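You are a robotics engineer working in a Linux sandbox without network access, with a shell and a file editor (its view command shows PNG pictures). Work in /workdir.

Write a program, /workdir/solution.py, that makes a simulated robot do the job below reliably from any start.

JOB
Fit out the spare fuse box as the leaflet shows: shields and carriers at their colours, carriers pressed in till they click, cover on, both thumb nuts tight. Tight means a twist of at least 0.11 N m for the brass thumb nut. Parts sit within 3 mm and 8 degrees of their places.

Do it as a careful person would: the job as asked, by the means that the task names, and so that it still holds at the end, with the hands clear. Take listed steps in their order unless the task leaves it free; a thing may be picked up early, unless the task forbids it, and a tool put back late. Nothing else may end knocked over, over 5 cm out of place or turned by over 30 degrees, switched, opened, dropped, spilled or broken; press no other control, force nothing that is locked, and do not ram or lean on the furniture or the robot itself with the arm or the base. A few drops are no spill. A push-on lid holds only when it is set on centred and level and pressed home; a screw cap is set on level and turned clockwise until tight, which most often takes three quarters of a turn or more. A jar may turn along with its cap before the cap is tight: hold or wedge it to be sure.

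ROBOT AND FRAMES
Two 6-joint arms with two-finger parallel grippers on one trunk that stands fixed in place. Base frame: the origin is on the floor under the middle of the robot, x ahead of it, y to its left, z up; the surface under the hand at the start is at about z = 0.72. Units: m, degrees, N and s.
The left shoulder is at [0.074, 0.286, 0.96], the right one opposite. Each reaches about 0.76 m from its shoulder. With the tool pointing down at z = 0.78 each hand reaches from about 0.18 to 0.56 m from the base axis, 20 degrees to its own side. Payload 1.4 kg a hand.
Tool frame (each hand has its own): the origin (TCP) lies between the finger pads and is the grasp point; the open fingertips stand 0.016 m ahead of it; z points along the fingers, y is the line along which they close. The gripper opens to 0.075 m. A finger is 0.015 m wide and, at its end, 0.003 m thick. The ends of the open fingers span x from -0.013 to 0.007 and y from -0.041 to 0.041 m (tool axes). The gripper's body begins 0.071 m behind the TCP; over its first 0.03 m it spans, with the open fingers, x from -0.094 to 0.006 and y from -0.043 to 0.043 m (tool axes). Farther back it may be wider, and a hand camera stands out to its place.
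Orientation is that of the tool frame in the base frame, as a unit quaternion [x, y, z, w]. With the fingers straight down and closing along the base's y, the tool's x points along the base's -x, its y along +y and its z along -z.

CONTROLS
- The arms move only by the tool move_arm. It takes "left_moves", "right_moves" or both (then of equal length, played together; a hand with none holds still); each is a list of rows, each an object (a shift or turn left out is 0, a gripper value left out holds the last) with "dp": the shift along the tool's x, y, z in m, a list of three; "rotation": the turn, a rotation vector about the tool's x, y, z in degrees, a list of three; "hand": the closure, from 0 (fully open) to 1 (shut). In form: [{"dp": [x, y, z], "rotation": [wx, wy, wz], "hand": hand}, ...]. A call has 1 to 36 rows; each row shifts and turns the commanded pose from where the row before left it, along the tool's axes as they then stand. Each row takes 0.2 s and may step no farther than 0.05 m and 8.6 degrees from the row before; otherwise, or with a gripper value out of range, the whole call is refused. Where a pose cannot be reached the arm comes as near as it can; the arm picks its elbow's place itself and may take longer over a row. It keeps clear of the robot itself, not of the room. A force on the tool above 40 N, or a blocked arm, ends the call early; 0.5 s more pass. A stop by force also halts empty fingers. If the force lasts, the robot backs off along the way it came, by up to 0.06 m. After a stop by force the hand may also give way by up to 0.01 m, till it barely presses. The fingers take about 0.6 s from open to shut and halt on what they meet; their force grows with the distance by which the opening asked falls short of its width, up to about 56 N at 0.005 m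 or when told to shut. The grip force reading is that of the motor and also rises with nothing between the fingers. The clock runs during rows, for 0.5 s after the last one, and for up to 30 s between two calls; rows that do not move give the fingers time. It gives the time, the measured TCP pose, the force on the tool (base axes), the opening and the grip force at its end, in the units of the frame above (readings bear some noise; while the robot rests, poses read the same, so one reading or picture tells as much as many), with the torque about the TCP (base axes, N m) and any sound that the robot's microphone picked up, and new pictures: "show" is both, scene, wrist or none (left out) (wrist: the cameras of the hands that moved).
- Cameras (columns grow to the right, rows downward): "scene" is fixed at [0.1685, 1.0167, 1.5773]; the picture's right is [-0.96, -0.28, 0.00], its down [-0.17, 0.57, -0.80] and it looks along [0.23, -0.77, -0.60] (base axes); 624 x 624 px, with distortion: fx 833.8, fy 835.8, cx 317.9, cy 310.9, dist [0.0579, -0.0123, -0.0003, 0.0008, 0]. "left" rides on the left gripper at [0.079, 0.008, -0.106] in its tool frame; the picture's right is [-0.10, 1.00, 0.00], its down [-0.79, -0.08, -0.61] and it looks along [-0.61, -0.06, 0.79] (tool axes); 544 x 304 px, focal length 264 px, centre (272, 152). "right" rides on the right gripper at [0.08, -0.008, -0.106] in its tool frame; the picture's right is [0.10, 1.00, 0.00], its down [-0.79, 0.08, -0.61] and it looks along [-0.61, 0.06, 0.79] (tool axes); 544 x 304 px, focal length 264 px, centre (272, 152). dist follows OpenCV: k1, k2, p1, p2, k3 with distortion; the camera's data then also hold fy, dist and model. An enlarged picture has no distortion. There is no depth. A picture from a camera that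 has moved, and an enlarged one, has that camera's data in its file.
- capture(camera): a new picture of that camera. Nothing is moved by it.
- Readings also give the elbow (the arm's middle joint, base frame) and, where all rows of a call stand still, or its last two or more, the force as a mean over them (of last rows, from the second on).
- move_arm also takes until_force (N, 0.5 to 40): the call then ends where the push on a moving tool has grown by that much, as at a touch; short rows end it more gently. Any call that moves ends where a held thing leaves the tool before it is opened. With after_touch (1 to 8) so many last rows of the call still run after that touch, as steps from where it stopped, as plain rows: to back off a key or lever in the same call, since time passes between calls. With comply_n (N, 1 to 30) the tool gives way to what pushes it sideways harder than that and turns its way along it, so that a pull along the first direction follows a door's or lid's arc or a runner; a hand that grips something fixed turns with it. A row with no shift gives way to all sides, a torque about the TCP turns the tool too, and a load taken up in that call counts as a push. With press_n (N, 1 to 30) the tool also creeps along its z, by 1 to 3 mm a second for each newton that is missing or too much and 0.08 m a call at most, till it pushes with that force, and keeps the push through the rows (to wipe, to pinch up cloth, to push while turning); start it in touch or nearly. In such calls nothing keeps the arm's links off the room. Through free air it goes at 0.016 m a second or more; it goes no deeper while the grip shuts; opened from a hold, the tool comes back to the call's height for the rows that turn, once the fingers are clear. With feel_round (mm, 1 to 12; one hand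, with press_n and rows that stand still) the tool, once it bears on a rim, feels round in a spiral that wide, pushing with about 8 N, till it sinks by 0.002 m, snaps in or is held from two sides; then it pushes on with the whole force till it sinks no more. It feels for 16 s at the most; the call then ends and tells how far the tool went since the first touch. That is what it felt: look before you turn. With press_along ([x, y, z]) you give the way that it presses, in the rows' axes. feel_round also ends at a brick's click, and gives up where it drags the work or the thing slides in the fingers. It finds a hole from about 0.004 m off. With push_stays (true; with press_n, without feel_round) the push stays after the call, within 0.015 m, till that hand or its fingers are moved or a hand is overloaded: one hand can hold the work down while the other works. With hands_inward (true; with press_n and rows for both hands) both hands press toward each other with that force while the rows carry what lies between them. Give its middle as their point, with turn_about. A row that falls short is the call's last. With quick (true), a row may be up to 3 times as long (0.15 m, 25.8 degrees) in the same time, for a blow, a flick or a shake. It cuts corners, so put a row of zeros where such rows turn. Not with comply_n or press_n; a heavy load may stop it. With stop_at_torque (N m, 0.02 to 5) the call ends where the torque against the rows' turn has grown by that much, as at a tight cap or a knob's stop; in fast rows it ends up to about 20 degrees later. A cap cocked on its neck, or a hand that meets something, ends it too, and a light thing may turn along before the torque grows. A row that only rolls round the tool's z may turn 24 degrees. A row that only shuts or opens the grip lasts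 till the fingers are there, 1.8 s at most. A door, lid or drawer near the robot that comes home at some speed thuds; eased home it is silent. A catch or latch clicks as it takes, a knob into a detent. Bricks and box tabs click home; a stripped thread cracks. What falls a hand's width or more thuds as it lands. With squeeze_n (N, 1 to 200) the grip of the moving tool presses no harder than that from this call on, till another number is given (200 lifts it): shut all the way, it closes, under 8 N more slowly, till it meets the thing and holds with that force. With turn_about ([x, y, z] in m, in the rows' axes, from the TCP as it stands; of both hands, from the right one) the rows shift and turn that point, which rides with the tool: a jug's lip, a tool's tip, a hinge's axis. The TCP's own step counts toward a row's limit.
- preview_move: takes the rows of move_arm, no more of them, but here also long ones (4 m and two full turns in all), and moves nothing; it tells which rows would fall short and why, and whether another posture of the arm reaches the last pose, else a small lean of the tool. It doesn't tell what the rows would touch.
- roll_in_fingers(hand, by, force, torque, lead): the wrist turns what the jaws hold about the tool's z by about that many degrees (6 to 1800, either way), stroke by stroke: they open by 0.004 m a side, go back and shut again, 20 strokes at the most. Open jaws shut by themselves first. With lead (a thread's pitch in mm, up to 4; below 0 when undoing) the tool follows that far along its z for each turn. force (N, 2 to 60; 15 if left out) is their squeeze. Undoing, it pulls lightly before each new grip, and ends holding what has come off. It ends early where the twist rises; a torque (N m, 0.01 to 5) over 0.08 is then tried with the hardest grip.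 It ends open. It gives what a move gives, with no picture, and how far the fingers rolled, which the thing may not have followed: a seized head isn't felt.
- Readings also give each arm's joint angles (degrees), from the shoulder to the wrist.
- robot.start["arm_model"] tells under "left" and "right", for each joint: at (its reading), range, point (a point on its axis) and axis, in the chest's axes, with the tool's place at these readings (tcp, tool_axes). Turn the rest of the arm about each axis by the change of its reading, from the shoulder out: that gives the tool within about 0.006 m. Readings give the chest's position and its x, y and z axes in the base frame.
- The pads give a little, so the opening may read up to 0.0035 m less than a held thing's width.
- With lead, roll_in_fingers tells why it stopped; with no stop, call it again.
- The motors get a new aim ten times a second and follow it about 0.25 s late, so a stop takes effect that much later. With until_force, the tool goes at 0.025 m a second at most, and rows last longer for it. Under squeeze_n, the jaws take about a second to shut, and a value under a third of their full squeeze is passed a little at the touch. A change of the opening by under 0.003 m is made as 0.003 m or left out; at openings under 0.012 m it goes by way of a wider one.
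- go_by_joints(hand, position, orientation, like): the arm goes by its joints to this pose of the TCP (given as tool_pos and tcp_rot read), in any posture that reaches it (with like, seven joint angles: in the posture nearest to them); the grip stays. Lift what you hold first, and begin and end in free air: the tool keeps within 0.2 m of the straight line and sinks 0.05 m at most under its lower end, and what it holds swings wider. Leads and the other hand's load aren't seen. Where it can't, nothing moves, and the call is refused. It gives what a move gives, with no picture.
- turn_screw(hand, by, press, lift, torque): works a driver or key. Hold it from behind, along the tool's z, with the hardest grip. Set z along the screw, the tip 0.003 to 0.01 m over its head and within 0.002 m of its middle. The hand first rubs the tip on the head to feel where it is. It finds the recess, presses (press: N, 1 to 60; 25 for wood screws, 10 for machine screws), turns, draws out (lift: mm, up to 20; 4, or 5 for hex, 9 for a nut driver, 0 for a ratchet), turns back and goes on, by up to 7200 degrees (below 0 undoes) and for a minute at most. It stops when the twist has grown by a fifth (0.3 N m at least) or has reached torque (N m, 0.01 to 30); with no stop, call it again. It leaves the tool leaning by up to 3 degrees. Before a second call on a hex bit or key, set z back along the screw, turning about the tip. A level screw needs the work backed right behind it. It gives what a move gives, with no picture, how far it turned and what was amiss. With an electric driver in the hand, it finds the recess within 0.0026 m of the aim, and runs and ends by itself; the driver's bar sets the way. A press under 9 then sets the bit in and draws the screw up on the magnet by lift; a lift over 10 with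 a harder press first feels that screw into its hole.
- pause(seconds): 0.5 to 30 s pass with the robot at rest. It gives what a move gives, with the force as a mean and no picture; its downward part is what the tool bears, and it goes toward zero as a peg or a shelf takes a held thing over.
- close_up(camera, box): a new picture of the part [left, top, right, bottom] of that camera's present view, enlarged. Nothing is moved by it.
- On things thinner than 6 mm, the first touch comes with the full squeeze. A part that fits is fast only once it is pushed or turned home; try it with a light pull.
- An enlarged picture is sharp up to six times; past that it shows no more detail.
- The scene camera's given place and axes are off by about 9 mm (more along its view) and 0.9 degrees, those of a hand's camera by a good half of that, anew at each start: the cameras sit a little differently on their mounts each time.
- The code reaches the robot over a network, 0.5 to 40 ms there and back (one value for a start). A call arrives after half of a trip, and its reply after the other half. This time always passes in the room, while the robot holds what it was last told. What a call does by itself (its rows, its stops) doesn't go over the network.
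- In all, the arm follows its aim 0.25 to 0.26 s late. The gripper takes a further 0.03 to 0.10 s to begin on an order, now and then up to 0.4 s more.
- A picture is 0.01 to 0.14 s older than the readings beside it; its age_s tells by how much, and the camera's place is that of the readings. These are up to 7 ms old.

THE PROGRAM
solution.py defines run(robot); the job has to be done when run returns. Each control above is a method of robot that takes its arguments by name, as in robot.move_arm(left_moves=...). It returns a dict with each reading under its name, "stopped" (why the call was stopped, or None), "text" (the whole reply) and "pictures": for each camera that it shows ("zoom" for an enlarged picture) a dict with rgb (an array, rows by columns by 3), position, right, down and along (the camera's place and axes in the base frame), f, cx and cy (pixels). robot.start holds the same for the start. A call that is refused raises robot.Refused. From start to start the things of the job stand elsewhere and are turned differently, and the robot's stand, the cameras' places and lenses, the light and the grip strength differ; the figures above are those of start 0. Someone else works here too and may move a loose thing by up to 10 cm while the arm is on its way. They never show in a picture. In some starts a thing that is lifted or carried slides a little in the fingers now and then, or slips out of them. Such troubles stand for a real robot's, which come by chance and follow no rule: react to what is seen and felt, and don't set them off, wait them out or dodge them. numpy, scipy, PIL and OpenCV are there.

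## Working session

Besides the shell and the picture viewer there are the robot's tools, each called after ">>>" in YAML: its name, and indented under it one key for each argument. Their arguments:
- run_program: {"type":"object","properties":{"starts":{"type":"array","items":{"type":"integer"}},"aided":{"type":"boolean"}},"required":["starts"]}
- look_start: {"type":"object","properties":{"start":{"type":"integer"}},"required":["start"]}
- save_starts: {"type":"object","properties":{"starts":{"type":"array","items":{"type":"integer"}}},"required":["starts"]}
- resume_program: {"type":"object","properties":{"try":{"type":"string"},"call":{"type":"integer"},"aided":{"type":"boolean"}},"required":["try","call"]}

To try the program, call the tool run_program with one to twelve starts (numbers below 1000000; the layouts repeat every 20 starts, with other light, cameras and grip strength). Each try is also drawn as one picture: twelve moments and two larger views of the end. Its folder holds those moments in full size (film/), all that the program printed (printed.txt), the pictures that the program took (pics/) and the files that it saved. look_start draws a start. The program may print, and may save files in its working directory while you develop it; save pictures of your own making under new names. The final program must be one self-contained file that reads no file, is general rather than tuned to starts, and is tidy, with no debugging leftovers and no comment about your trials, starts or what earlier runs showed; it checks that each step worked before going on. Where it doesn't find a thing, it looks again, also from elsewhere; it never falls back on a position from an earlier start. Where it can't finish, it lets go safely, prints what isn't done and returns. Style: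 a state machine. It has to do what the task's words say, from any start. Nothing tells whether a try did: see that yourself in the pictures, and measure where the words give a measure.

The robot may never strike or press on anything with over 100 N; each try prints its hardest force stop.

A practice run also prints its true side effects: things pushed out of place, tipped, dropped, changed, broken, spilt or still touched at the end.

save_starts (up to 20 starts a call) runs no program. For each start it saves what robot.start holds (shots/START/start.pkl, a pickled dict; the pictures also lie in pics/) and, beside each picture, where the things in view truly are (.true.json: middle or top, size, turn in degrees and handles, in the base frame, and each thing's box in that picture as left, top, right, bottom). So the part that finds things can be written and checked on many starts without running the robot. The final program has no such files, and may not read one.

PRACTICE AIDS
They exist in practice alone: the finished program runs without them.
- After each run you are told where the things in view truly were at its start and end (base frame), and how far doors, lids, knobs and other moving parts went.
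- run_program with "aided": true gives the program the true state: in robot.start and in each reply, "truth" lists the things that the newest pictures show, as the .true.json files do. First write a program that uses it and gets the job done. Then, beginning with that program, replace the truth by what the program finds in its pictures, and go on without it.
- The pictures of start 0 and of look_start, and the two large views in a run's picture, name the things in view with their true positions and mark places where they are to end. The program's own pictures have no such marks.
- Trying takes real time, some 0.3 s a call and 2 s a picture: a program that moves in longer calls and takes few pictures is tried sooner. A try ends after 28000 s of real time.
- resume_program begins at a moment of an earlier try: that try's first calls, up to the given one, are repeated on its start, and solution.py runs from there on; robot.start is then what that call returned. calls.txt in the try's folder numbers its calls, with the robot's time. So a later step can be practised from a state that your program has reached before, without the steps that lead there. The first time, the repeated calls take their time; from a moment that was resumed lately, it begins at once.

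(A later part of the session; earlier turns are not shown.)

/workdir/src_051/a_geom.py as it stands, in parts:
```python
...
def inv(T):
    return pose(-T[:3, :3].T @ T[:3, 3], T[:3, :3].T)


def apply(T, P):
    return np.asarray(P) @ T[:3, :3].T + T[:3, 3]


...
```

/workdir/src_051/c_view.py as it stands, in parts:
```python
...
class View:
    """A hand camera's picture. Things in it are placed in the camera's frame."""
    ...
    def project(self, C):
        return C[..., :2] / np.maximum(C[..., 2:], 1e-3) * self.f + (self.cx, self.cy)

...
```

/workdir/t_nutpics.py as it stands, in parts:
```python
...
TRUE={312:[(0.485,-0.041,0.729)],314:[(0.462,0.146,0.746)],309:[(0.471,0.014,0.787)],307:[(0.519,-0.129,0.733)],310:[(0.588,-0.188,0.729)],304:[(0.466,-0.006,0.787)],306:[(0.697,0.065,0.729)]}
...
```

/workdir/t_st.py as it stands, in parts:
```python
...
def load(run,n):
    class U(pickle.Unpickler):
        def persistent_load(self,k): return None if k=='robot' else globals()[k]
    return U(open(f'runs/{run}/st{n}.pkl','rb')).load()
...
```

```bash
cd /workdir && cat src/h_world.py; cat devhooks.py
```

```text
# ---------------------------------------------------------------- what is where

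SIGHTS = (0.28, 0), (0.22, 30), (0.33, -30)        # distances and headings from which to look


def viewing_pose(arm, point, distance, yaw=0.0, lean=0.0):
    """A tool pose whose camera shows a point above the fingertips; it leans and turns more if it must."""
    for round_by, more in itertools.product((0, 15, 30), range(0, 45, 5)):
        R = hand_pose((0, 0, 0), yaw - arm.sign * round_by, lean + more)[:3, :3]
        sight = arm.mount[:3, :3] @ unit(np.array([0, -0.25, 1]))
        T = pose(point - R @ (arm.mount[:3, 3] + distance * sight), R)
        T[2, 3] = max(T[2, 3], CLEAR + 0.04)
        if arm.room(T) > 6 and apply(T, hand_points(75))[:, 0].min() > TRUNK:
            return T
    return None


def alike(a, b):
    return (a.kind, a.colour) == (b.kind, b.colour)


class World:
    """The base, the racks and the parts, as the hand cameras last showed them."""

    def __init__(self):
        self.base, self.base_seen, self.racks, self.parts = None, True, [], []
        self.leads = []         # views of where a part was last known to be

    def solids(self, *without):
        """Everything known to be in the hands' way."""
        return ([s.moved(self.base) for s in (*BASE_SOLIDS, LEAFLET)]
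                + [RACK.solid.moved(rack.T) for rack in self.racks]
                + [p.solid() for p in self.parts if p not in without])

    def hiders(self, arm, *without):
        """What may hide an edge from this arm's camera, in the camera's frame."""
        back = inv(arm.camera)
        if arm.held is not None:
            arm.held.T = arm.tool @ arm.in_hand
        return arm.hiders() + [p.solid(0.0003).moved(back) for p in self.parts + self.racks
                               if p not in without and norm(p.middle - arm.tool[:3, 3]) < 0.2]

    def over_base(self, point):
        return BASE_SOLIDS[0].depth(apply(inv(self.base), point) * (1, 1, 0) - 0.01 * Z)[0] > 0

    def rack_at(self, point):
        return next((rack for rack in self.racks if rack.solid(0.02).depth(point)[0] > 0), None)

    def lose(self, part):
        self.parts.remove(part)
        self.leads = [(part.middle, *sight) for sight in SIGHTS]

    def parts_for(self, place):
        return [p for p in self.parts if alike(p, place)]

    def look_around(self, arm, view):
        """Enter the loose parts that the camera shows at rest, and their racks."""
        eye = arm.camera[:3, 3]
        for new in find_parts(view, arm.camera, arm.hiders()):
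            same = [p for p in self.parts if norm(p.middle - new.middle) < (0.06 if p.kind is new.kind is COVER else 0.018)]
            drawn = LEAFLET.moved(self.base).hides(eye, eye + 1.5 * (new.middle - eye)[None])[0]
            if drawn or self.over_base(new.middle) or any(p.place or p.fallen or p is arm.held for p in same):
                continue
            if same and alike(same[0], new) and same[0].lying == new.lying:
                same[0].T, same[0].score = new.T, max(new.score, same[0].score)
            elif not same or new.score > same[0].score - 0.05:
                self.parts = [p for p in self.parts if p not in same] + [new]
        self.find_racks(arm, view)

    def look_for(self, arm, view, sort, near):
        """Enter one part of a sort that may lie anyhow and on anything, if the camera shows it."""
        solids = [] if sort.kind is COVER else self.solids()
        solids += [p.solid(0.012) for p in self.parts_for(sort)]
        fit, merit = Hunt(view, arm.camera, sort, near, arm.hiders(), solids).best()
        part = Part(sort.kind, sort.colour, arm.camera @ fit.T, fit.score, fallen=True)
        P('   hunt', part, f'{merit:.2f} {fit.score:.2f}', fit.count, part.middle * 1000, part.T[2, :3])
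        if merit > 0.4 and fit.score > 0.73 and on_table(part.middle) and self.see_again(arm, part, 5):
            self.parts.append(part)

    def find_racks(self, arm, view):
        """Enter the racks in which the carriers in this picture stand."""
        for part in self.parts:
            if part.kind is CARRIER and not (part.lying or self.over_base(part.middle) or self.rack_at(part.T[:3, 3])):
                guesses = (inv(arm.camera) @ part.T @ shift(y=y) for y in (-0.07, 0, 0.07))
                fit = max((Fit([view], RACK.shape, T, spread(3, 1.5), self.hiders(arm), reach=4) for T in guesses),
                          key=lambda fit: fit.score * (fit.count > 80))
                P('   rack?', part, fit.score, fit.count)
                if fit.score > 0.6 and fit.count > 80:
                    self.racks.append(Part(RACK, 'black', arm.camera @ fit.T))

    def see_rack(self, arm, rack, views):
        """Measure a rack anew; by what pose it was off."""
        fit = Fit(views, RACK.shape, inv(arm.camera) @ rack.T, spread(4, 1), self.hiders(arm, rack), 3, 6)
        P('   rack', f'{fit.score:.2f}', fit.count, untwist(inv(rack.T) @ arm.camera @ fit.T) / spread(1, 1))
        if fit.score < 0.45:
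            raise Setback('the rack is not clearly seen')
        before, rack.T = rack.T, arm.camera @ fit.T
        return rack.T @ inv(before)

    def survey(self, arm, point, distance=0.28, yaw=0.0, missing=None):
        T = viewing_pose(arm, np.array([*point[:2], TRAY]), distance, yaw)
        if T is not None:
            arm.travel(T)
            view = arm.look()
            if missing:
                self.look_for(arm, view, missing, point)
            self.look_around(arm, view)

    def see_again(self, arm, part, search, enough=0.76):
        """Measure a resting part anew from where the hand is; False if it isn't there.

        It is looked for up to `search` mm aside. With a score of `enough` its marks may be hidden.
        """
        guess, hiders = inv(arm.camera) @ part.T, self.hiders(arm, part)
        view = arm.look() if part.kind is COVER else arm.look(apply(inv(arm.camera), part.middle))
        doubt = resting_doubt(part.kind, part.T)
        if part.fallen or self.over_base(part.middle) and part.kind is not NUT:
            doubt, hiders = spread(4, 5), hiders + [FRAME.moved(inv(arm.camera) @ self.base)]
        if search < 5:
            doubt[:3] = 1.5 * MM
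        fit = Fit([view], part.kind.shape, guess, doubt, hiders, 3.5 if search > 4 else 2.5, search)
        P('   see', part, f'{fit.score:.2f}', untwist(inv(guess) @ fit.T) / spread(1, 1))
        seen = convincing(fit) or fit.score > enough and fit.count > 50
        if seen:
            part.T = arm.camera @ fit.T
        return seen

    def see_held(self, arm):
        """Measure how the held part sits in the fingers, where it may have slid; gives the picture."""
        part, back = arm.held, inv(arm.mount)
        view = arm.look(None if part.kind is COVER else apply(back, (0, 0, 0.022)))
        across = np.abs(arm.in_hand[1, :3]) > 0.7
        doubt = np.r_[np.where(across, 0.7 * MM, 3 * MM), np.radians(np.where(across, 5, 1))]
        slides = [shift(x * MM, 0, z * MM) for z in (0, 3, -3, 6, 9) for x in (0, 4, -4)]
        pivots = [pose(FINGERTIP) @ turn(Y, angle) @ pose(-FINGERTIP) for angle in (15, -15, 30, -30)]
        fits = [Fit([view], part.kind.shape, back @ arm.in_hand, doubt, self.hiders(arm, part))]
        if fits[0].score < 0.77:
            fits += [Fit([view], part.kind.shape, back @ change @ arm.in_hand, doubt, arm.hiders())
                     for change in slides + pivots]
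        fit = max(fits, key=lambda fit: fit.score + 0.03 * (fit in fits[:2]))
        P('   held', f'{fit.score:.2f}', untwist(inv(back @ arm.in_hand) @ fit.T) / spread(1, 1), fits.index(fit))
        if fit.score < 0.6 or fit.count < 25:
            raise Setback(f'the {part} is not seen in the fingers')
        arm.in_hand = arm.mount @ fit.T
        return view

    def base_guesses(self, arm, view, shape, hiders):
        guess = inv(arm.camera) @ self.base
        yield Fit([view], shape, guess, spread(6, 0.3), hiders, reach=6, tags=('label', 'plate', 'shield')).T
        yield guess
        yield Fit([view], shape, guess, spread(8, 0.5), hiders, reach=5, search=15).T
        found = find_base(view, arm.camera, arm.hiders(), spread(15, 2))
        if found is not None:
            yield found.T

    def see_base(self, arm, views):
        """Measure the base anew, from pictures taken where the hand is; the first is the whole view."""
        fitted = [p for p in self.parts if p.place and p.place.done and p.kind in (SHIELD, COVER)]
        shape = base_shape(tuple(p.place.way for p in fitted if p.kind is SHIELD), COVER in [p.kind for p in fitted])
        hiders, fits = self.hiders(arm, *fitted), []
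        for start in self.base_guesses(arm, views[0], shape, hiders):
            guess = inv(arm.camera) @ levelled(arm.camera @ start, PLATE)
            fits.append(Fit(views, shape, guess, spread(6, 1), hiders, reach=3, start=start))
            if fits[-1].score > 0.76:
                break
        fit = max(fits, key=lambda f: f.score)
        P('   base', f'{fit.score:.2f}', len(fits), fit.count, untwist(inv(self.base) @ arm.camera @ fit.T) / spread(1, 1))
        self.base_seen = fit.score > 0.57
        if not self.base_seen:
            raise Setback('the base is not clearly seen')
        moved = arm.camera @ fit.T @ inv(self.base)
        for part in self.parts:
            if part is not arm.held and self.over_base(part.middle):
                part.T = moved @ part.T
        self.base = arm.camera @ fit.T

    def overlook_base(self, arm, yaw=0):
        """Measure the base from where the whole of it shows; gives the picture."""
        T = viewing_pose(arm, apply(self.base, (-0.02, 0, 0)), 0.25, yaw, 10)
        if T is not None:
            arm.travel(T)
        view = arm.look()
        self.see_base(arm, [view])
        return view

    def sits(self, arm, part, seat, view):
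        """Whether a part shows in its seat: held to the seat's level it fits as well as left free."""
        guess = inv(arm.camera) @ self.base @ seat
        hiders = self.hiders(arm, part) + [FRAME.moved(guess)] * (part.kind is SHIELD)
        level = Fit([view], part.kind.shape, guess, np.r_[spread(2, 0)[:2], 1e-4, 0.003, 0.003, 0.03], hiders, 2.5)
        free = Fit([view], part.kind.shape, guess, spread(4, 5), hiders, 3.5, 4)
        P('  sits', part, f'{level.score:.2f} {free.score:.2f}', *(untwist(inv(guess) @ f.T) / spread(1, 1) for f in (level, free)))
        slack = 0.08 if tilt_of(inv(guess) @ free.T) < 4 else 0.02
        play = 0.0018 if part.kind is SHIELD else 0.0027
        return level.score > max(0.6, free.score - slack) and norm((level.T - guess)[:3, 3]) < play

    def measure(self, arm, seat):
        """The held part's pose in the frame of a seat on the base, from new pictures."""
        near = self.see_held(arm)
        self.see_base(arm, [arm.look(), near])
        return inv(self.base @ seat) @ arm.tool @ arm.in_hand


def learn_hand(arm):
    for x, y, yaw in ((0.4, 0.36, 0), (0.42, 0.22, 20), (0.4, 0.42, -30), (0.36, 0.3, 50)):
        arm.move(hand_pose((x, arm.sign * y, 0.9), arm.sign * yaw, 10), pace=0.035)
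        if arm.find_fingers():
            return
    raise Setback(f'the {arm.side} camera does not show its fingers well')


def learn_arm(arm, world):
    """Look at the base from several postures, to learn how far the readings are off."""
    views = ((0, 0.27, 0, 5), (0.05, 0.2, 0, 25), (-0.03, 0.22, -55, 5), (0.08, 0.22, -15, -5),
             (0.08, 0.22, 40, 15), (0, 0.2, -30, 30), (0.03, 0.3, 15, 15), (-0.05, 0.3, -10, 20))
    for along, distance, yaw, lean in views:
        middle = shift(0.45, 0.05, PLATE) if world.base is None else world.base
        T = viewing_pose(arm, apply(middle, (-0.02, arm.sign * along, 0)), distance, arm.sign * yaw, lean)
        if T is None:
            continue
        arm.move(T, pace=0.035, rest=5)
        fit = find_base(arm.look(), arm.camera, arm.hiders(), spread(15, 4))
        if fit is not None:
            if world.base is None:
                world.base = levelled(arm.camera @ fit.T, PLATE)
            arm.calibrate(world.base, fit)
        if len(arm.sightings) >= 6:
            break
    if len(arm.sightings) < 3:
        raise Setback('the base is not to be seen')


import pickle as _pk, time as _time
np.set_printoptions(precision=2, suppress=True, linewidth=220)
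_out = open('log.txt', 'w'); _LOG = []
def P(*a): print(*a, file=_out, flush=True)
_look = Arm.look
def _look2(self, around=None, zoom=2):
    v = _look(self, around, zoom); v.n = len(_LOG)
    _LOG.append(dict(side=self.side, pic=dict(rgb=v.rgb, f=v.f, cx=v.cx + .5, cy=v.cy + .5), camera=self.camera, mount=self.mount, gap=self.gap, q=self.q, zoom=around is not None, truth=self.reply.get('truth')))
    return v
Arm.look = _look2
_cal = Arm.calibrate
def _cal2(self, base, fit):
    e = untwist(inv(base) @ self.camera @ fit.T) / spread(1, 1); _cal(self, base, fit)
    if len(self.sightings) < 8 or np.abs(e[:3]).max() > 3: P(' cal', self.side[0], f'{fit.score:.2f}', 'innov', e, 'off', self.offsets, self.stand[:2] * 1000)
Arm.calibrate = _cal2
_MOV = []
_led = Arm.led
def _led2(self, path): self._p = np.array(path)[1:]; return _led(self, path)
Arm.led = _led2
_move = Arm.move
def _move2(self, *g, **k):
    q0, a0 = self.q.copy(), self.aim.copy(); _move(self, *g, **k)
    _MOV.append(dict(side=self.side, q0=q0, a0=a0, path=self._p, aim=self.aim.copy(), q=self.q.copy(), k=k, J=self.forward(self.q)[1]))
Arm.move = _move2
def _dump(): _pk.dump(_LOG, open('log.pkl', 'wb')); _pk.dump(_MOV, open('mov.pkl', 'wb'))

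class _Proxy:
    def __init__(self, robot, n): self._r, self.n, self.start, self.Refused = robot, n, robot.start, robot.Refused
    def __getattr__(self, k):
        f = getattr(self._r, k)
        def g(**kw):
            self.n += 1; return f(**kw)
        return g
def _pickler(f, robot):
    class K(_pk.Pickler):
        def persistent_id(self, o):
            if o is robot: return 'robot'
            if isinstance(o, Kind): return o.name.upper()
            if isinstance(o, type) and globals().get(o.__name__) is o: return o.__name__
    return K(f)
def _save(job):
    r = job.left.robot
    for a in job.arms: a.wide.blurs = {}
    job.__dict__.pop('prepare', None)
    with open(f'st{r.n}.pkl', 'wb') as f: _pickler(f, r).dump(job)
    P('@ call', r.n)
_choose = Job.choose
def choose(self): _save(self); return _choose(self)
Job.choose = choose
_RESUME = None
def run(robot):
    if _RESUME:
        r = _Proxy(robot, _RESUME[1])
        class U(_pk.Unpickler):
            def persistent_load(self, k): return r if k == 'robot' else globals()[k]
        job = U(open('/workdir/runs/%s/st%d.pkl' % _RESUME, 'rb')).load()
        job.prepare = job.choose
    else:
        job = Job(_Proxy(robot, 0))
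    try: _prep(job); job.run()
    finally: _dump()
def _prep(job): pass
```

```bash
cd /workdir && cat src/i_skills.py
```

```text
# ---------------------------------------------------------------- handling

FREE_TWIST = 0.05       # N m, about what the joints' friction reads as
TIGHT = 0.19            # N m over that friction, well above the 0.11 asked for


def way_out(T):
    """The steepest way up along which the pads of a hand at T slide off a part."""
    return unit(Z - T[2, 1] * T[:3, 1])


def take(arm, world, part, grip):
    """Come down on a part by sight and shut the fingers on it; False if it has moved."""
    planned = part.T
    arm.travel(shift(z=0.05) @ part.T @ grip.T)
    arm.grip(grip.width + SPARE)
    for tries in range(7):
        if not (world.see_again(arm, part, 4, 0.56) if tries else world.see_again(arm, part, 14)):
            world.lose(part)
            arm.rise(0.05 * (tries > 0))
            world.look_around(arm, arm.look())
            return False
        if np.abs(untwist(inv(planned) @ part.T) / spread(14, 12)).max() > 1:
            return False
        goal = part.T @ grip.T
        closing, out = goal[:3, 1], way_out(goal)
        along, across, up = np.array([np.cross(closing, out), closing, out]) @ (arm.tool - goal)[:3, 3] / MM
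        P('   off', np.array([along, across, up]))
        fine = np.array([1.8 if part.kind is NUT else 3, 3.5, 0.15 * grip.depth / MM])
        if (np.abs([along, across, up]) < fine * (1 + np.array([0.12, 0.12, 0.3]) * tries)).all():
            break
        above = up > grip.depth / MM and (up > 25 or max(abs(along), abs(across)) > 3.5)
        arm.move(pose(out * above * (grip.depth + 0.006)) @ goal, pace=0.012)
    else:
        raise Setback(f'the fingers do not get down to the {part}')
    arm.grip(0, 25 if part.kind is SHIELD else 45)
    P('   gap', arm.gap, grip.width, arm.reply[arm.side + '_grasp_force'])
    if abs(arm.gap - grip.width + 0.001) > 0.003:
        arm.grip(grip.width + SPARE)
        raise Setback(f'the fingers missed the {part}')
    arm.held, arm.in_hand, arm.clicked, arm.slipped = part, inv(arm.tool) @ part.T, False, False
    arm.in_hand[1, 3] = inv(grip.T)[1, 3]
    return True


def let_go(arm, spare=LET_GO):
    arm.held.T, arm.held = arm.tool @ arm.in_hand, None
    arm.grip(arm.gap + 0.001 + spare)
    back = pose(0.028 * way_out(arm.tool)) @ arm.tool
    if abs(arm.tool[2, 1]) > 0.3 and arm.room(back) > 1.5:
        arm.move(back, pace=0.006, free=False)
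    arm.rise(0.04, pace=0.012, free=False)


class Place:
    """Where a part belongs on the base."""

    rack, steepest = None, 44

    def __init__(self, kind, colour, y, z, way=None):
        self.kind, self.colour, self.way, self.seat = kind, colour, way, shift(0, y * MM, z * MM)
        self.on_stud, self.done, self.put_off = abs(y) == STUD, False, 0

    def __str__(self):
        return f'{self.colour} {self.kind.name}' + (f' in way {self.way + 1}' if self.way is not None else '')

    def where(self, world):
        return world.base @ self.seat

    def height(self, world, part):
        return (inv(self.where(world)) @ part.T)[2, 3]

    def bother(self, grip, side):
        """A nut is brought onto its stud well only if the camera sees it from above."""
        return self.on_stud * ((grip.lean - 5) / 10) ** 2

    def entries(self, world):
        """For each side that the part may tilt to, its poses on its way in."""
        S = self.where(world)
        if self.kind is SHIELD:
            return {side: [S @ tilted_shield(side, 0, 1)] for side in (1, -1)}
        if self.kind is CARRIER:
            return {side: [S @ tilted_carrier(side, 0, 4, 0), S] for side in (1, -1)}
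        return {0: [S]}


class Rest:
    """Where a part is left for a while, in a rack or on a level face.

    It may be let go tilted about an axis of its own, as it then rights itself.
    """

    done = on_stud = False

    def __init__(self, kind, T, rack=None, axis=X):
        self.kind, self.T, self.rack, self.axis = kind, T, rack, axis
        self.steepest = 44 if rack else 86

    def __str__(self):
        return 'rack' if self.rack else 'table'

    def where(self, world):
        return self.T

    def tipped(self, tilt):
        """The part's pose there when it is tilted onto one of its edges."""
        T, box = self.T @ turn(self.axis, tilt), self.kind.holds[0]
        return shift(z=apply(self.T, box)[:, 2].min() - apply(T, box)[:, 2].min()) @ T

    def bother(self, grip, tilt):
        return (tilt / 22) ** 2

    def entries(self, world):
        """The tilts that stay well short of the one at which the part would topple."""
        height = lambda tilt: apply(self.tipped(tilt), self.kind.balance)[2]
        return {tilt: [self.tipped(tilt)] for tilt in sorted(range(-40, 41, 10), key=abs)
                if height(1.4 * tilt) >= height(1.3 * tilt)}


def tilted_shield(side, inward, height):
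    """A shield's pose over its seat, with its near corner low: so many mm inward and up."""
    corner = np.array([-24, side * 12, 0]) * MM
    return pose(corner + np.array([inward, -side * inward, height]) * MM,
                rot(Y, -4.5) @ rot(X, -side * 9)) @ pose(-corner)


def tilted_carrier(side, along, across, height):
    """A carrier's pose over its seat, with its blades' low corners so many mm from the slots' middle."""
    return pose(np.array([along, side * across, height]) * MM,
                rot(X, -side * 12)) @ shift(0, -side * 0.00375, 0.018)


def set_shield(arm, world, place, side):
    """Put the shield's low corner into its pocket, slide it into the pocket's corner and let go."""
    corner, pushes = np.array([-24, side * 12, 0]) * MM, 0
    arm.travel(world.base @ place.seat @ tilted_shield(side, 3, 26) @ inv(arm.in_hand))
    for _ in range(12):
        E = world.measure(arm, place.seat)
        x, y, z = (apply(E, corner) - corner) * (1, -side, 1) / MM
        P('  corner', np.array([x, y, z]), np.degrees(rotvec(E[:3, :3])))
        S = world.base @ place.seat
        if z > 13 or z > 3 and min(x, y) < 0.7:
            pushes = 0
            arm.hover(S @ tilted_shield(side, 3, 9))
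        elif z > 3:
            arm.lead(*[S @ tilted_shield(side, 3, height) for height in ((6, -1) if z > 6 else [1 - z])])
        elif max(x, y) > 0.4 and pushes < 3:
            pushes += 1
            arm.lead(S @ tilted_shield(side, -2 - pushes, min(-0.5, 0.3 - 1.5 * z)))
        else:
            return let_go(arm)
    raise Setback(f'the {arm.held} does not go into its pocket')


def set_carrier(arm, world, place, side):
    """Sweep the blades' low corners into the shield's slots, then set the carrier upright."""
    way, step = 1, 'hover'
    arm.travel(world.base @ place.seat @ tilted_carrier(side, -4.5, 1, 20) @ inv(arm.in_hand))
    for _ in range(16):
        E = world.measure(arm, place.seat)
        x, y, z = apply(E, (0, side * 0.00375, -0.018)) * (way, side, 1) / MM
        P('  blade', step, np.array([x, y, z]), np.degrees(rotvec(E[:3, :3])))
        S = world.base @ place.seat
        tilted = lambda along, across, height: S @ tilted_carrier(side, way * along, across, height)
        if step == 'upright':
            if z < -3.5:
                return
            way, step = -way, 'hover'
            arm.rise(0.008, free=False)
        if step == 'hover':
            if z > 9 or not -9 < x < -1.5:
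                arm.hover(tilted(-4.5, 1, 5))
            else:
                arm.lead(tilted(min(x, -4), 1, -2.5), tilted(5, 1, -3), pace=0.0015)
                step = 'sweep'
        elif x > 3.3 and z > -1.5:
            way = -way
            arm.lead(tilted(5, 1, -3), pace=0.0015)
        else:
            arm.lead(tilted(0, 6.5, -5), S @ shift(z=0.009), S @ shift(z=0.006), pace=0.003)
            step = 'upright'
    raise Setback(f'the {arm.held} does not go into its shield')


def press_carrier(arm):
    """Press harder and harder till the carrier clicks, then ease off."""
    since = arm.q
    for newtons in (5, 9, 13, 17, 21, 25, 29, 32, 34, 34, 34):
        arm.push(newtons, arm.in_hand[:3, 3], since)
        P('  push', newtons, 'snap' * arm.clicked)
        if arm.clicked:
            break
    for share in (0.5, 0):
        arm.push(share * newtons, arm.in_hand[:3, 3], since)


def cover_pose(first, second):
    """The cover's pose with its holes so many mm off their places; the first is by the switch."""
    a, b = (np.add(off, (0, y, 41)) * MM for off, y in ((first, -STUD), (second, STUD)))
    y = unit(b - a)
    x = unit(np.cross(y, Z))
    return pose(a, np.c_[x, y, np.cross(x, y)]) @ shift(0, STUD * MM, -0.041)


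def set_cover(arm, world):
    """Lower the cover round the studs, and dab one hole onto its stud and then the other.

    The cover hides the base, so it is the cover's sinking that tells when a stud is through.
    """
    def lead(first, second, pace=0.003):
        arm.lead(world.base @ cover_pose(first, second), pace=pace)
        E = inv(world.base) @ arm.tool @ arm.in_hand
        holes = np.array([apply(E, (0, y * MM, 0.041)) / MM - (0, y, 41) for y in (-STUD, STUD)])
        P('  holes', np.array(first), np.array(second), *holes)
        return holes

    def dab(hole, asides, lead_hole):
        aim = np.zeros(2)
        for aside in asides:
            lead_hole((*aim + aside, 17))
            *landed, height = lead_hole((*aim + aside, 3))[hole]
            if height < 8:
                return
            lead_hole((*landed, 22))
            world.see_held(arm)
            aim = np.clip(aim - 0.4 * (landed - aside), -3, 3)
        raise Setback('the cover does not find a stud')

    arm.travel(world.base @ shift(z=0.062) @ inv(arm.in_hand))
    world.see_held(arm)
    arm.hover(world.base @ shift(z=0.055))
    for heights in ((40, 40), (24, 30)):
        if (lead(heights[0] * Z, heights[1] * Z, 0.005)[:, 2] - heights).max() > 6:
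            raise Setback('the cover meets something on its way down')
    world.see_held(arm)
    spiral = [rot(Z, 137 * k)[:2, 0] * (1.5 + 0.15 * k) * (k > 1) for k in range(24)]
    dab(0, spiral, lambda off: lead(off, (*off[:2], 14 + off[2] / 2)))
    across = [np.array([x, 0]) for x in (0, 0, 2, -2, 3.5, -3.5, 1, -1, 5, -5)]
    dab(1, across, lambda off: lead((0, 0, 1), (off[0], 0, off[2])))
    for x in (0, 2, -2):
        if lead((x, 0, -5), (x, 0, -5))[:, 2].max() < 2:
            break
    let_go(arm)


def set_down(arm, T):
    """Stand the held part on a level face, by leading it a little below its pose there."""
    arm.travel(shift(z=0.015) @ T @ inv(arm.in_hand))
    arm.hover(shift(z=0.008) @ T)
    arm.lead(shift(z=-0.005) @ T, pace=0.003)
    let_go(arm, 0.008)


def set_in_rack(arm, world, rest, tilt):
    """Sweep a carrier's blades across a rack's top till they drop into its slots, and let go.

    The camera errs along the blades, so a sweep that misses is taken to show where the top is.
    """
    corner = np.array([0, np.sign(-tilt) * 0.00375, -0.018])
    sunk = -apply(inv(rest.T) @ rest.tipped(tilt), corner)[2] / MM
    way, top, swept, presses = 1, 0, False, 0

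    def at(along, height):
        off = np.array([way * along, 0, top + sunk + height]) * MM
        return pose(rest.T[:3, :3] @ off) @ rest.tipped(tilt)

    arm.travel(at(-3.5, 22) @ inv(arm.in_hand))
    for _ in range(16):
        near = world.see_held(arm)
        rest.T = world.see_rack(arm, rest.rack, [arm.look(), near]) @ rest.T
        x, _, z = apply(inv(rest.T) @ arm.tool @ arm.in_hand, corner) * (way, 1, 1) / MM - top * Z
        P('  rack', x, z, sunk, top)
        if z < 3 - sunk:
            return let_go(arm, 0.01)
        if z < -2.5 and x < 2.5 or swept and abs(x) < 1.2:
            presses += 1
            if presses > 3:
                break
            arm.lead(at(x * (abs(x) > 2.5), -sunk - 2 - presses), pace=0.003)
        elif swept or z > 9 or not 1 < abs(x) < 6:
            if swept:
                top, swept = np.clip(top + z, -8, 0), False
                arm.rise(0.007, free=False)
            arm.hover(at(-3, 5))
        else:
            way, swept = -way if x > 0 else way, True
            arm.lead(at(-abs(x), -3.5), at(5, -5), pace=0.0015)
    raise Setback(f'the {arm.held} does not go into the rack')


def set_nut(arm, world, place):
    """Stand the nut on the stud's tip, again and again, till it sinks to the thread; start it there.

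    The camera errs most along its line of sight. How much, the tip's known height shows.
    """
    def at(xy, height):
        return place.where(world) @ pose((np.r_[xy, height] + error) * MM)

    aim, aside, error, on_tip = np.zeros(2), np.zeros(2), np.zeros(3), [TIP - 1]
    arm.travel(at(aim, 21) @ inv(arm.in_hand))
    world.measure(arm, place.seat)
    sight = (inv(place.where(world)) @ arm.camera)[:3, 3]
    for hop in range(16):
        arm.hover(at(aim + aside, 13.5 if hop else 16))
        arm.lead(at(aim + aside, 3))
        seen = world.measure(arm, place.seat)[:3, 3] / MM
        by_stud = seen - sight * (seen[:2] @ sight[:2]) / (sight[:2] @ sight[:2])
        centred = norm(by_stud[:2]) < 1.6 and abs(by_stud[2] - THREAD) < 1.8
        P('  nut', aim, aside, seen, by_stud, centred, np.median(on_tip))
        if centred:
            turn_nut(arm, world, heading_of(arm.tool) - 40, 20, [FREE_TWIST] * 5)
        else:
            on_tip.append(seen[2])
        if centred and seen[2] < np.median(on_tip) - 2 or arm.holds_fast():
            return let_go(arm, 0.012)
        error = sight / sight[2] * (np.median(on_tip) - TIP)
        miss = (seen - error)[:2]
        aim = np.clip(aim - 0.5 * (miss - aside), -3, 3)
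        aside = rot(Z, 130 * hop)[:2, 0] * 1.3 * (norm(miss) < 1.3)
    raise Setback('the nut does not go onto its stud')


def strokes_for(arm, seat):
    """The grip with which a hand can be carried farthest round a stud, and its last and first heading."""
    choices = []
    for lean in (10, 15, 20, 25):
        grip = shift(z=-0.0005) @ nut_grip(0, lean).T
        room = {heading: arm.room(flat(*seat[:3, 3], heading) @ grip) for heading in range(-160, 161, 10)}
        for good, run in itertools.groupby(room, lambda heading: room[heading] > 9):
            run = list(run)[-21:]
            choices.append((good * (run[-1] - run[0]), grip, run[0], run[-1]))
    return max(choices, key=lambda choice: choice[0])


def grip_on_stud(arm, world, nut, grip, heading):
    """Bring the open fingers round a nut on its stud by sight, and shut them."""
    world.see_base(arm, [arm.look()])
    seat = nut.place.where(world)
    if not (world.see_again(arm, nut, 4) or world.see_again(arm, nut, 9)):
        nut.T = seat @ shift(z=nut.place.height(world, nut))
    goal = pose((*nut.T[:2, 3], seat[2, 3]), seat[:3, :3] @ rot(Z, heading - yaw_of(seat))) @ grip
    if (arm.tool - goal)[2, 3] > 0.012:
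        arm.move(shift(z=0.014) @ goal)
    for _ in range(3):
        P('   off', (inv(goal) @ arm.tool)[:3, 3] / MM, 'nut at', (inv(seat) @ nut.T)[:3, 3] / MM)
        if (np.abs(inv(goal) @ arm.tool)[:3, 3] < np.array([2.5, 2.5, 1.8]) * MM).all():
            break
        arm.move(goal)
    arm.grip(0, 40)
    if arm.gap < 0.016:
        world.lose(nut)
        raise Setback('the nut is not on its stud')
    arm.in_hand = inv(arm.tool) @ nut.T
    arm.in_hand[1, 3] = 0


def turn_nut(arm, world, last, step, twists):
    """Turn the gripped nut clockwise in steps, to the heading `last`; True once it is tight.

    `twists` gathers the readings so far, most of which are only the joints' friction.
    """
    axis = pose((arm.tool @ arm.in_hand)[:3, 3], world.base[:3, :3])
    grip, heading = inv(axis) @ arm.tool, heading_of(arm.tool)
    while heading > last:
        heading = max(heading - (3 if twists[-1] > np.median(twists) + 0.08 else step), last)
        if arm.room(axis @ turn(Z, heading - heading_of(axis @ grip)) @ grip) < 4:
            break
        arm.swing(shift(z=-0.002) @ axis, grip, heading)
        twists.append(arm.twist)
        if min(twists[-2:]) > np.median(twists) + TIGHT:
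            return True
    return False


def screw_down(arm, world, nut):
    """Screw a nut down its stud, stroke by stroke, till it bears the twist; the fingers end open."""
    sweep, grip, last, first = strokes_for(arm, nut.place.where(world))
    arm.travel(flat(*nut.place.where(world)[:3, 3] + 0.022 * Z, first) @ grip)
    arm.grip(0.032)
    twists = [FREE_TWIST] * 5
    for stroke in range(4000 // max(sweep, 60)):
        grip_on_stud(arm, world, nut, grip, first)
        n = len(twists)
        tight = turn_nut(arm, world, last, sweep if nut.place.height(world, nut) > 0.003 else 25, twists)
        P('  stroke', stroke, first, last, np.array(twists[n:]))
        arm.grip(0.032)
        if tight:
            return arm.rise(0.04, pace=0.012, free=False)
        arm.swing(nut.place.where(world), grip, first)
    raise Setback('the nut does not get tight')
```

```bash
cd /workdir && cat src/j_job.py; cat t_nutpics.py t_st.py dev.py
```

```text
# ---------------------------------------------------------------- the job

PATIENCE = 12           # setbacks in a row, after which the job is given up
TRAY_VIEWS = ((-0.09, 0.31), (0.07, 0.31), (0, 0.37), (0, 0.25), (-0.11, 0.37), (0.1, 0.37), (0.1, 0.25))
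SWEEP = [(x, side * y, *sight) for sight in SIGHTS      # views all over the table, a part's own side first
         for side in (1, -1) for y in (0.31, 0.15, 0.42, 0) for x in (-0.09, 0.07)]


class Job:
    """The state machine: each state is a method that returns the next one."""

    def __init__(self, robot):
        self.arms = self.left, self.right = Arm(robot, 'left'), Arm(robot, 'right')
        self.world = World()
        self.places = [Place(SHIELD, WAYS[way], way_y(way), 0, way) for way in (0, 1, 2, 5, 4, 3)]
        self.places += [Place(CARRIER, WAYS[way], way_y(way), 12, way) for way in (5, 4, 3, 2, 1, 0)]
        self.places += [Place(COVER, 'cream', 0, 0)]
        self.places += [Place(NUT, 'brass', side * STUD, 41) for side in (1, -1)]
        self.arm = self.part = self.place = self.plan = None
        self.goal, self.side, self.origins = None, 0, []        # where the part in hand goes, or may go back to
        self.setbacks = self.refits = self.searches = 0
        self.prepared, self.misses = False, []

    def run(self):
        state = self.prepare
        while state:
            try:
                P('#', state.__name__, max(a.reply['time'] for a in self.arms))
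                state = state()
            except (Setback, self.left.robot.Refused) as trouble:
                print(f'{state.__name__}: {trouble}')
                P('!!', trouble)
                self.setbacks += 1
                state = self.recover if self.setbacks < PATIENCE + 4 else self.report

    def use(self, arm):
        """Make way for an arm."""
        if self.arm not in (None, arm):
            self.arm.park()
        self.arm = arm
        return arm

    def prepare(self):
        for arm in self.arms:
            self.arm = arm
            arm.get_in_step()
            arm.park()
        self.arm = None
        for arm, kinds in ((self.right, (CARRIER, NUT)), (self.left, (SHIELD, COVER))):
            learn_hand(self.use(arm))
            learn_arm(arm, self.world)
            for k, (x, y) in enumerate(TRAY_VIEWS):
                if k < 2 or any(self.lacks(place) for place in self.places if place.kind in kinds):
                    self.world.survey(arm, self.beside_base(x, arm.sign * y))
        self.prepared = True
        return self.choose

    def beside_base(self, x, y):
        return self.world.base[:3, 3] + (x, y - 0.025, 0)

    def lacks(self, place):
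        """Whether fewer parts of a place's sort are known than the box takes."""
        return len(self.world.parts_for(place)) < sum(alike(other, place) for other in self.places)

    def choose(self):
        """Pick the next place in the leaflet's order, a part for it, and an arm and a grip.

        A place for which no part can be had is put off till the others of its step are done.
        """
        world, due = self.world, [place for place in self.places if not place.done]
        if not due or self.setbacks >= PATIENCE:
            return self.finish
        if not self.prepared:
            return self.prepare
        due = [place for place in due if place.kind is due[0].kind]
        place = self.place = min(due, key=lambda place: place.put_off)
        if self.lacks(place) and (world.leads or self.searches < len(SWEEP)):
            return self.search
        parts = [p for p in world.parts_for(place) if not (p.place and p.place.done)]
        if not parts:
            place.put_off, self.searches, self.setbacks = place.put_off + 1, 0, self.setbacks + 5
            raise Setback(f'no part is seen for the {place}')
        parts = [p for p in parts if world.over_base(p.middle)][:1] or parts
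        if place.on_stud and parts[0].place is place:
            self.part, self.goal = parts[0], place
            return self.tighten
        plan = min((self.route(part) for part in parts), key=lambda plan: plan.cost)
        if plan.arm is None:
            place.put_off += 1
            for part in parts if place.put_off > 1 else ():
                world.lose(part)
            raise Setback(f'no arm can bring a part for the {place}')
        self.plan, self.part, self.goal, self.side = plan, plan.part, plan.goal, plan.side
        P('==', self.part, '->', self.goal, self.plan.arm.side, round(self.plan.cost, 1), self.plan.grip.yaw, self.plan.grip.lean, self.plan.side)
        return self.pick

    def route(self, part):
        """The plan for a part's next move: to its place, or to a stop if that makes it easier."""
        world, best = self.world, Plan()
        if not part.lying:
            planner = Planner(self.arms, part, fitting_grips(part), world.solids(part), self.misses)
            best = planner.plan(self.place, world)
            if best.cost > 3.5:
                best = self.by_way_of(self.base_stops(part), planner, best)
        if best.cost > (12 if part.fallen else 30):
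            planner = Planner(self.arms, part, salvage_grips(part), world.solids(part), self.misses)
            best = self.by_way_of(self.rack_stops(part) + self.table_stops(part), planner, best)
        return best

    def by_way_of(self, stops, planner, best):
        """The best of a plan and those to these stops, with what is then left to do counted in."""
        world, part = self.world, planner.part
        for stop in stops:
            left = Part(part.kind, part.colour, stop.where(world))
            extra = 3 if left.lying else 1
            plan = planner.plan(stop, world, best.cost - extra - 4 * left.lying)
            if plan.arm is None:
                continue
            if left.lying and part.kind is CARRIER:
                onward = Planner(self.arms, left, salvage_grips(left), planner.solids)
                extra += min([30] + [onward.plan(rest, world, 30).cost for rest in self.rack_stops(part)])
            elif not (left.lying or stop.rack):
                extra += Planner(self.arms, left, fitting_grips(left), planner.solids).plan(self.place, world).cost / 2
            plan.cost += extra
            best = min(best, plan, key=lambda plan: plan.cost)
        return best

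    def base_stops(self, part):
        """Where on the base a standing part may wait, to be taken on from there with a new grip."""
        if part.place or part.kind is COVER:
            return []
        if part.kind is NUT:
            return [Place(NUT, 'brass', y, 41) for y in (-70, 70)]
        return [p for p in self.places if p.kind is part.kind and not p.done and p is not self.place]

    def vacant(self, rests, part):
        others = [p.T for p in self.world.parts if p is not part]
        return [rest for rest in rests if all(norm((T - rest.T)[:2, 3]) > 0.05 for T in others)]

    def rack_stops(self, part):
        return self.vacant([Rest(CARRIER, rack.T @ shift(y=y * MM), rack)
                            for rack in self.world.racks for y in (0, 70, -70) if part.kind is CARRIER], part)

    def table_stops(self, part):
        """Free spots in front of the base, or in its tray for the cover.

        A carrier is laid on its side there, and so is a cover that lies on its back.
        """
        kind, base = part.kind, self.world.base
        if kind is COVER:
            stance, axes = turn(Y, 90 * (part.T[2, 2] < -0.7)), [Y]
            spots = [flat(*self.beside_base(0, 0.31)[:2], TRAY, yaw) for yaw in range(0, 360, 30)]
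        else:
            stance, axes = (ON_SIDE, [X, Z]) if kind is CARRIER else (np.eye(4), [X, Y])
            spots = [base @ flat(-0.115, y * MM, TABLE - PLATE, yaw) for y in (-50, 40) for yaw in (-90, -45, -135, 0, 180)]
        stance = shift(z=np.abs(stance[2, :3]) @ kind.size / 2) @ stance @ pose(-kind.middle)
        return self.vacant([Rest(kind, spot @ stance, axis=axis) for axis in axes for spot in spots], part)

    def search(self):
        """Look for a missing part: round where it was lost, then all over."""
        if self.world.leads:
            point, *sight = self.world.leads.pop(0)
        else:
            x, y, *sight = SWEEP[self.searches]
            point = self.beside_base(x, y if self.place.kind in (SHIELD, COVER) else -y)
            self.searches += 1
        arm = self.arm if abs(point[1]) < 0.1 else self.left if point[1] > 0 else self.right
        self.world.survey(self.use(arm), point, *sight, self.place)
        return self.choose

    def pick(self):
        arm, world, part, plan = self.use(self.plan.arm), self.world, self.part, self.plan
        if part.kind is COVER and plan.goal is self.place:
            in_the_way = part.fallen and norm((part.middle - world.base[:3, 3])[:2]) < 0.2
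            arm.travel(world.base @ shift(z=0.09 if in_the_way else 0.02) @ plan.spin @ plan.grip.T)
            world.see_base(arm, [arm.look()])
        self.misses.append((arm.side, plan.grip.yaw))
        if not take(arm, world, part, plan.grip):
            self.setbacks += 0.5
            return self.choose
        self.origins = [part.place] if part.place else self.rack_stops(part) or [Rest(part.kind, part.T)] * (not part.fallen)
        part.place, part.fallen = None, False
        self.refits, self.searches, self.misses, world.leads = 0, 0, [], []
        arm.in_hand = arm.in_hand @ inv(plan.spin)
        arm.rise(0.035, pace=0.008, free=False)
        world.see_held(arm)
        return self.fit

    def fit(self):
        """Bring the held part to its goal and leave it there."""
        arm, world, goal = self.arm, self.world, self.goal
        if goal.rack:
            set_in_rack(arm, world, goal, self.side)
        elif isinstance(goal, Rest):
            set_down(arm, goal.tipped(self.side))
        elif goal.kind is SHIELD:
            set_shield(arm, world, goal, self.side)
        elif goal.kind is CARRIER:
            set_carrier(arm, world, goal, self.side)
            if goal is self.place:
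                press_carrier(arm)
                if not arm.clicked and world.measure(arm, goal.seat)[2, 3] > 0.003:
                    raise Setback(f'the {goal} does not click')
            let_go(arm)
        elif goal.kind is COVER:
            set_cover(arm, world)
        elif goal.on_stud:
            set_nut(arm, world, goal)
            self.part.place = goal
            return self.tighten
        else:
            arm.travel(goal.where(world) @ shift(z=0.02) @ inv(arm.in_hand))
            world.measure(arm, goal.seat)
            set_down(arm, goal.where(world))
        return self.check

    def tighten(self):
        seat = self.goal.where(self.world)
        arm = max(self.arms, key=lambda arm: strokes_for(arm, seat)[0] + 30 * (arm is self.arm))
        screw_down(self.use(arm), self.world, self.part)
        return self.check

    def check(self):
        """Look whether the part sits where it should."""
        arm, world, part, goal = self.arm, self.world, self.part, self.goal
        if isinstance(goal, Rest):
            world.lose(part)
            world.survey(arm, part.middle, 0.22)
            return self.choose
        part.place = goal
        if part.kind is COVER:
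            view = world.overlook_base(arm)
        else:
            view = arm.look(apply(inv(arm.camera), part.middle))
            world.see_base(arm, [arm.look(), view])
        if part.kind is NUT:
            seated = world.see_again(arm, part, 4) and goal.height(world, part) < 0.004
        else:
            seated = world.sits(arm, part, goal.seat, view) or part.kind is CARRIER
        if seated and goal is self.place:
            part.T, goal.done, self.setbacks = goal.where(world), True, 0
        elif not (world.see_again(arm, part, 4) or world.see_again(arm, part, 10)):
            world.lose(part)
            raise Setback(f'the {part} is not where it was left')
        elif goal is self.place:
            raise Setback(f'the {goal} does not sit well')
        return self.choose

    def recover(self):
        """Get the hand clear, and go on with the part if it is still held."""
        arm, world, part = self.arm, self.world, self.arm.held
        if part and self.goal.on_stud and arm.gap > 0.008 and arm.holds_fast():
            part.T, part.place = arm.tool @ arm.in_hand, self.goal
        if part is None or arm.clicked or part.place:
            arm.held = None
            arm.grip(min(arm.gap + 0.008, OPEN))
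        else:
            arm.grip(0)
        arm.rise(0.035, pace=0.012, free=False)
        if not arm.in_step:
            arm.get_in_step()
        if not world.base_seen:
            world.overlook_base(arm, (20, 0, -20)[int(self.setbacks) % 3])
        if part is None or part.place:
            return self.choose
        if arm.clicked:
            return self.check
        if arm.gap > 0.008 or self.plan.grip.width < 0.008 and not arm.slipped:
            return self.replan
        print(f'the {part} has slipped out of the fingers')
        part.T, arm.held = arm.tool @ arm.in_hand, None
        world.lose(part)
        arm.grip(OPEN)
        return self.choose

    def replan(self):
        """Try the goal again with the part as it is now held; failing that, put the part down."""
        arm, world, grip = self.arm, self.world, self.plan.grip
        self.refits += 1
        goals = [self.goal] * (self.refits % 3 > 0 and self.setbacks < PATIENCE) + self.origins * (self.refits < 6)
        goals += self.table_stops(self.part)
        grip.T = inv(arm.in_hand)
        planner = Planner([arm], self.part, [grip], world.solids(self.part))
        for goal in goals:
            plan = planner.plan(goal, world)
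            if plan.arm:
                self.goal, self.side, arm.in_hand = goal, plan.side, arm.in_hand @ inv(plan.spin)
                P('==', self.part, '-->', goal, plan.cost)
                break
        return self.fit

    def finish(self):
        self.arm.park()
        return self.report

    def report(self):
        for place in self.places:
            if not place.done:
                print(f'not done: the {place}')


def run(robot):
    Job(robot).run()
from t_st import *
import json, re, os
TRUE={312:[(0.485,-0.041,0.729)],314:[(0.462,0.146,0.746)],309:[(0.471,0.014,0.787)],307:[(0.519,-0.129,0.733)],310:[(0.588,-0.188,0.729)],304:[(0.466,-0.006,0.787)],306:[(0.697,0.065,0.729)]}
def searches(r):
    """(call before, call after) of each search for a nut"""
    L=open(f'runs/051_start{r}/log.txt').read().split('@ call ')[1:]
    out=[]
    for a,b in zip(L,L[1:]):
        if 'hunt brass' in a: out.append((int(a.split()[0]),int(b.split()[0])))
        if 'DROP' in a or 'left the tool' in a: out.append(None)
    return out
if __name__=='__main__':
    DB={}
    for r in (312,314,309,307,310,304,306,313,301,308,311):
        run=f'051_start{r}'; ep=0; rows=[]
        F=sorted(glob.glob(f'runs/{run}/pics/*.png'),key=lambda f:int(os.path.basename(f).split('_')[0]))
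        C=[int(l.split()[0]) for l in open(f'runs/{run}/calls.txt') if 'capture' in l or 'close_up' in l]
        F=dict(zip(C[::-1],F[::-1]))
        for s in searches(r):
            if s is None: ep+=1; continue
            a,b=load(run,s[0]),load(run,s[1]); arm=b.arm
            f=F[min(c for c in C if c>s[0])]; assert arm.side in f,f
            pic=dict(json.load(open(f[:-3]+'json')),rgb=cv2.imread(f)[...,::-1])
            lead=a.world.leads[0][0] if a.world.leads else None
            rows.append(dict(ep=ep,call=s,side=arm.side,q=arm.q,camera=arm.camera,pic={k:pic[k] for k in('rgb','f','cx','cy')},lead=lead,gap=arm.gap))
        DB[r]=rows; print(r,[(e,sum(x['ep']==e for x in rows)) for e in sorted({x['ep'] for x in rows})])
    for r in DB:
        for x in DB[r]: x['pic']['rgb']=cv2.imencode('.png',x['pic']['rgb'])[1]
        pickle.dump(DB[r][:70],open(f'nut{r}.pkl','wb'))
from dev import *
import sys
exec(source())
def P(*a): pass
def load(run,n):
    class U(pickle.Unpickler):
        def persistent_load(self,k): return None if k=='robot' else globals()[k]
    return U(open(f'runs/{run}/st{n}.pkl','rb')).load()
if __name__=='__main__':
  for n in sys.argv[2:]:
    j=load(sys.argv[1],n); print(n)
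    for p in j.world.parts+j.world.racks:
        if not p.place: print('  ',p,p.middle*1000,round(yaw_of(p.T)),round(tilt_of(p.T)),round(p.score,2))
import glob, pickle, numpy as np, cv2
from mont import mont
np.set_printoptions(precision=2,suppress=True,linewidth=200)
def source(parts=None):
    return ''.join(open(f).read() for f in sorted(glob.glob('/workdir/src/*.py')) if parts is None or f.split('/')[-1][0] in parts)
def draw(view,items,k=1):
    im=cv2.resize(view.rgb,None,fx=k,fy=k,interpolation=cv2.INTER_CUBIC)
    for tr in items:
        hit=getattr(tr,'hit',np.ones(len(tr.k)))
        for p,h in zip(tr.uv,hit):
            q=((p+.5)*k-.5)*16
            cv2.circle(im,(int(q[0]),int(q[1])),16,(0,255,255) if h>.5 else (255,0,255),-1,cv2.LINE_AA,4)
    return im
```

```bash
cd /workdir && cat mont.py && cat > t_n0.py <<'E'
from t_nutpics import *
EP={312:3,314:2,309:2,307:2,310:2,304:1,306:1}
ims=[]
for r,e in EP.items():
    rows=[x for x in pickle.load(open(f'nut{r}.pkl','rb')) if x['ep']==e]
    print(r,len(rows),rows[0]['lead'],TRUE[r],[x['call'][0] for x in rows[:6]])
    for x in rows[:3]:
        im=cv2.imdecode(x['pic']['rgb'],1); v=View(dict(x['pic'],rgb=im))
        uv=v.project(apply(inv(x['camera']),TRUE[r][0])).astype(int)
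        im=im.copy(); cv2.circle(im,tuple(map(int,uv)),30,(255,0,255),1); cv2.putText(im,str(r),(5,20),0,.6,(255,0,0),2)
        ims.append(im)
cv2.imwrite('v/a.png',np.vstack([np.hstack(ims[k:k+3]) for k in range(0,len(ims),3)])[...,::-1])
E
python3 t_n0.py; ls runs/051_start312 | head -30
```

```text
import sys, glob, numpy as np
from PIL import Image
def mont(ims,cols,out,scale=1):
    h=max(i.shape[0] for i in ims); w=max(i.shape[1] for i in ims)
    rows=(len(ims)+cols-1)//cols
    M=np.zeros((rows*h,cols*w,3),np.uint8)
    for k,i in enumerate(ims): M[k//cols*h:k//cols*h+i.shape[0],k%cols*w:k%cols*w+i.shape[1]]=i[...,:3]
    im=Image.fromarray(M)
    if scale!=1: im=im.resize((int(im.width*scale),int(im.height*scale)),Image.BICUBIC)
    im.save(out)
if __name__=='__main__':
    mont([np.array(Image.open(f).convert('RGB')) for f in sys.argv[3:]],int(sys.argv[2]),sys.argv[1])
312 16 [ 0.51 -0.01  0.88] [(0.485, -0.041, 0.729)] [794, 796, 798, 800, 802, 804]
314 24 [0.45 0.23 0.87] [(0.462, 0.146, 0.746)] [545, 547, 549, 552, 555, 557]
309 22 [0.45 0.04 0.83] [(0.471, 0.014, 0.787)] [494, 497, 499, 501, 503, 505]
307 70 [ 0.51 -0.07  0.9 ] [(0.519, -0.129, 0.733)] [755, 757, 765, 767, 769, 771]
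310 70 [ 0.52 -0.11  0.85] [(0.588, -0.188, 0.729)] [597, 599, 601, 603, 605, 608]
304 46 [0.44 0.08 0.84] [(0.466, -0.006, 0.787)] [574, 577, 579, 581, 583, 585]
306 70 [0.47 0.06 0.85] [(0.697, 0.065, 0.729)] [526, 528, 530, 532, 534, 536]
calls.txt
film
film.png
log.txt
pics
printed.txt
solution.py
st121.pkl
st150.pkl
st179.pkl
st184.pkl
st211.pkl
st240.pkl
st278.pkl
st310.pkl
st344.pkl
st377.pkl
st406.pkl
st41.pkl
st440.pkl
st478.pkl
st515.pkl
st533.pkl
st536.pkl
st563.pkl
st579.pkl
st582.pkl
st608.pkl
st67.pkl
st762.pkl
```

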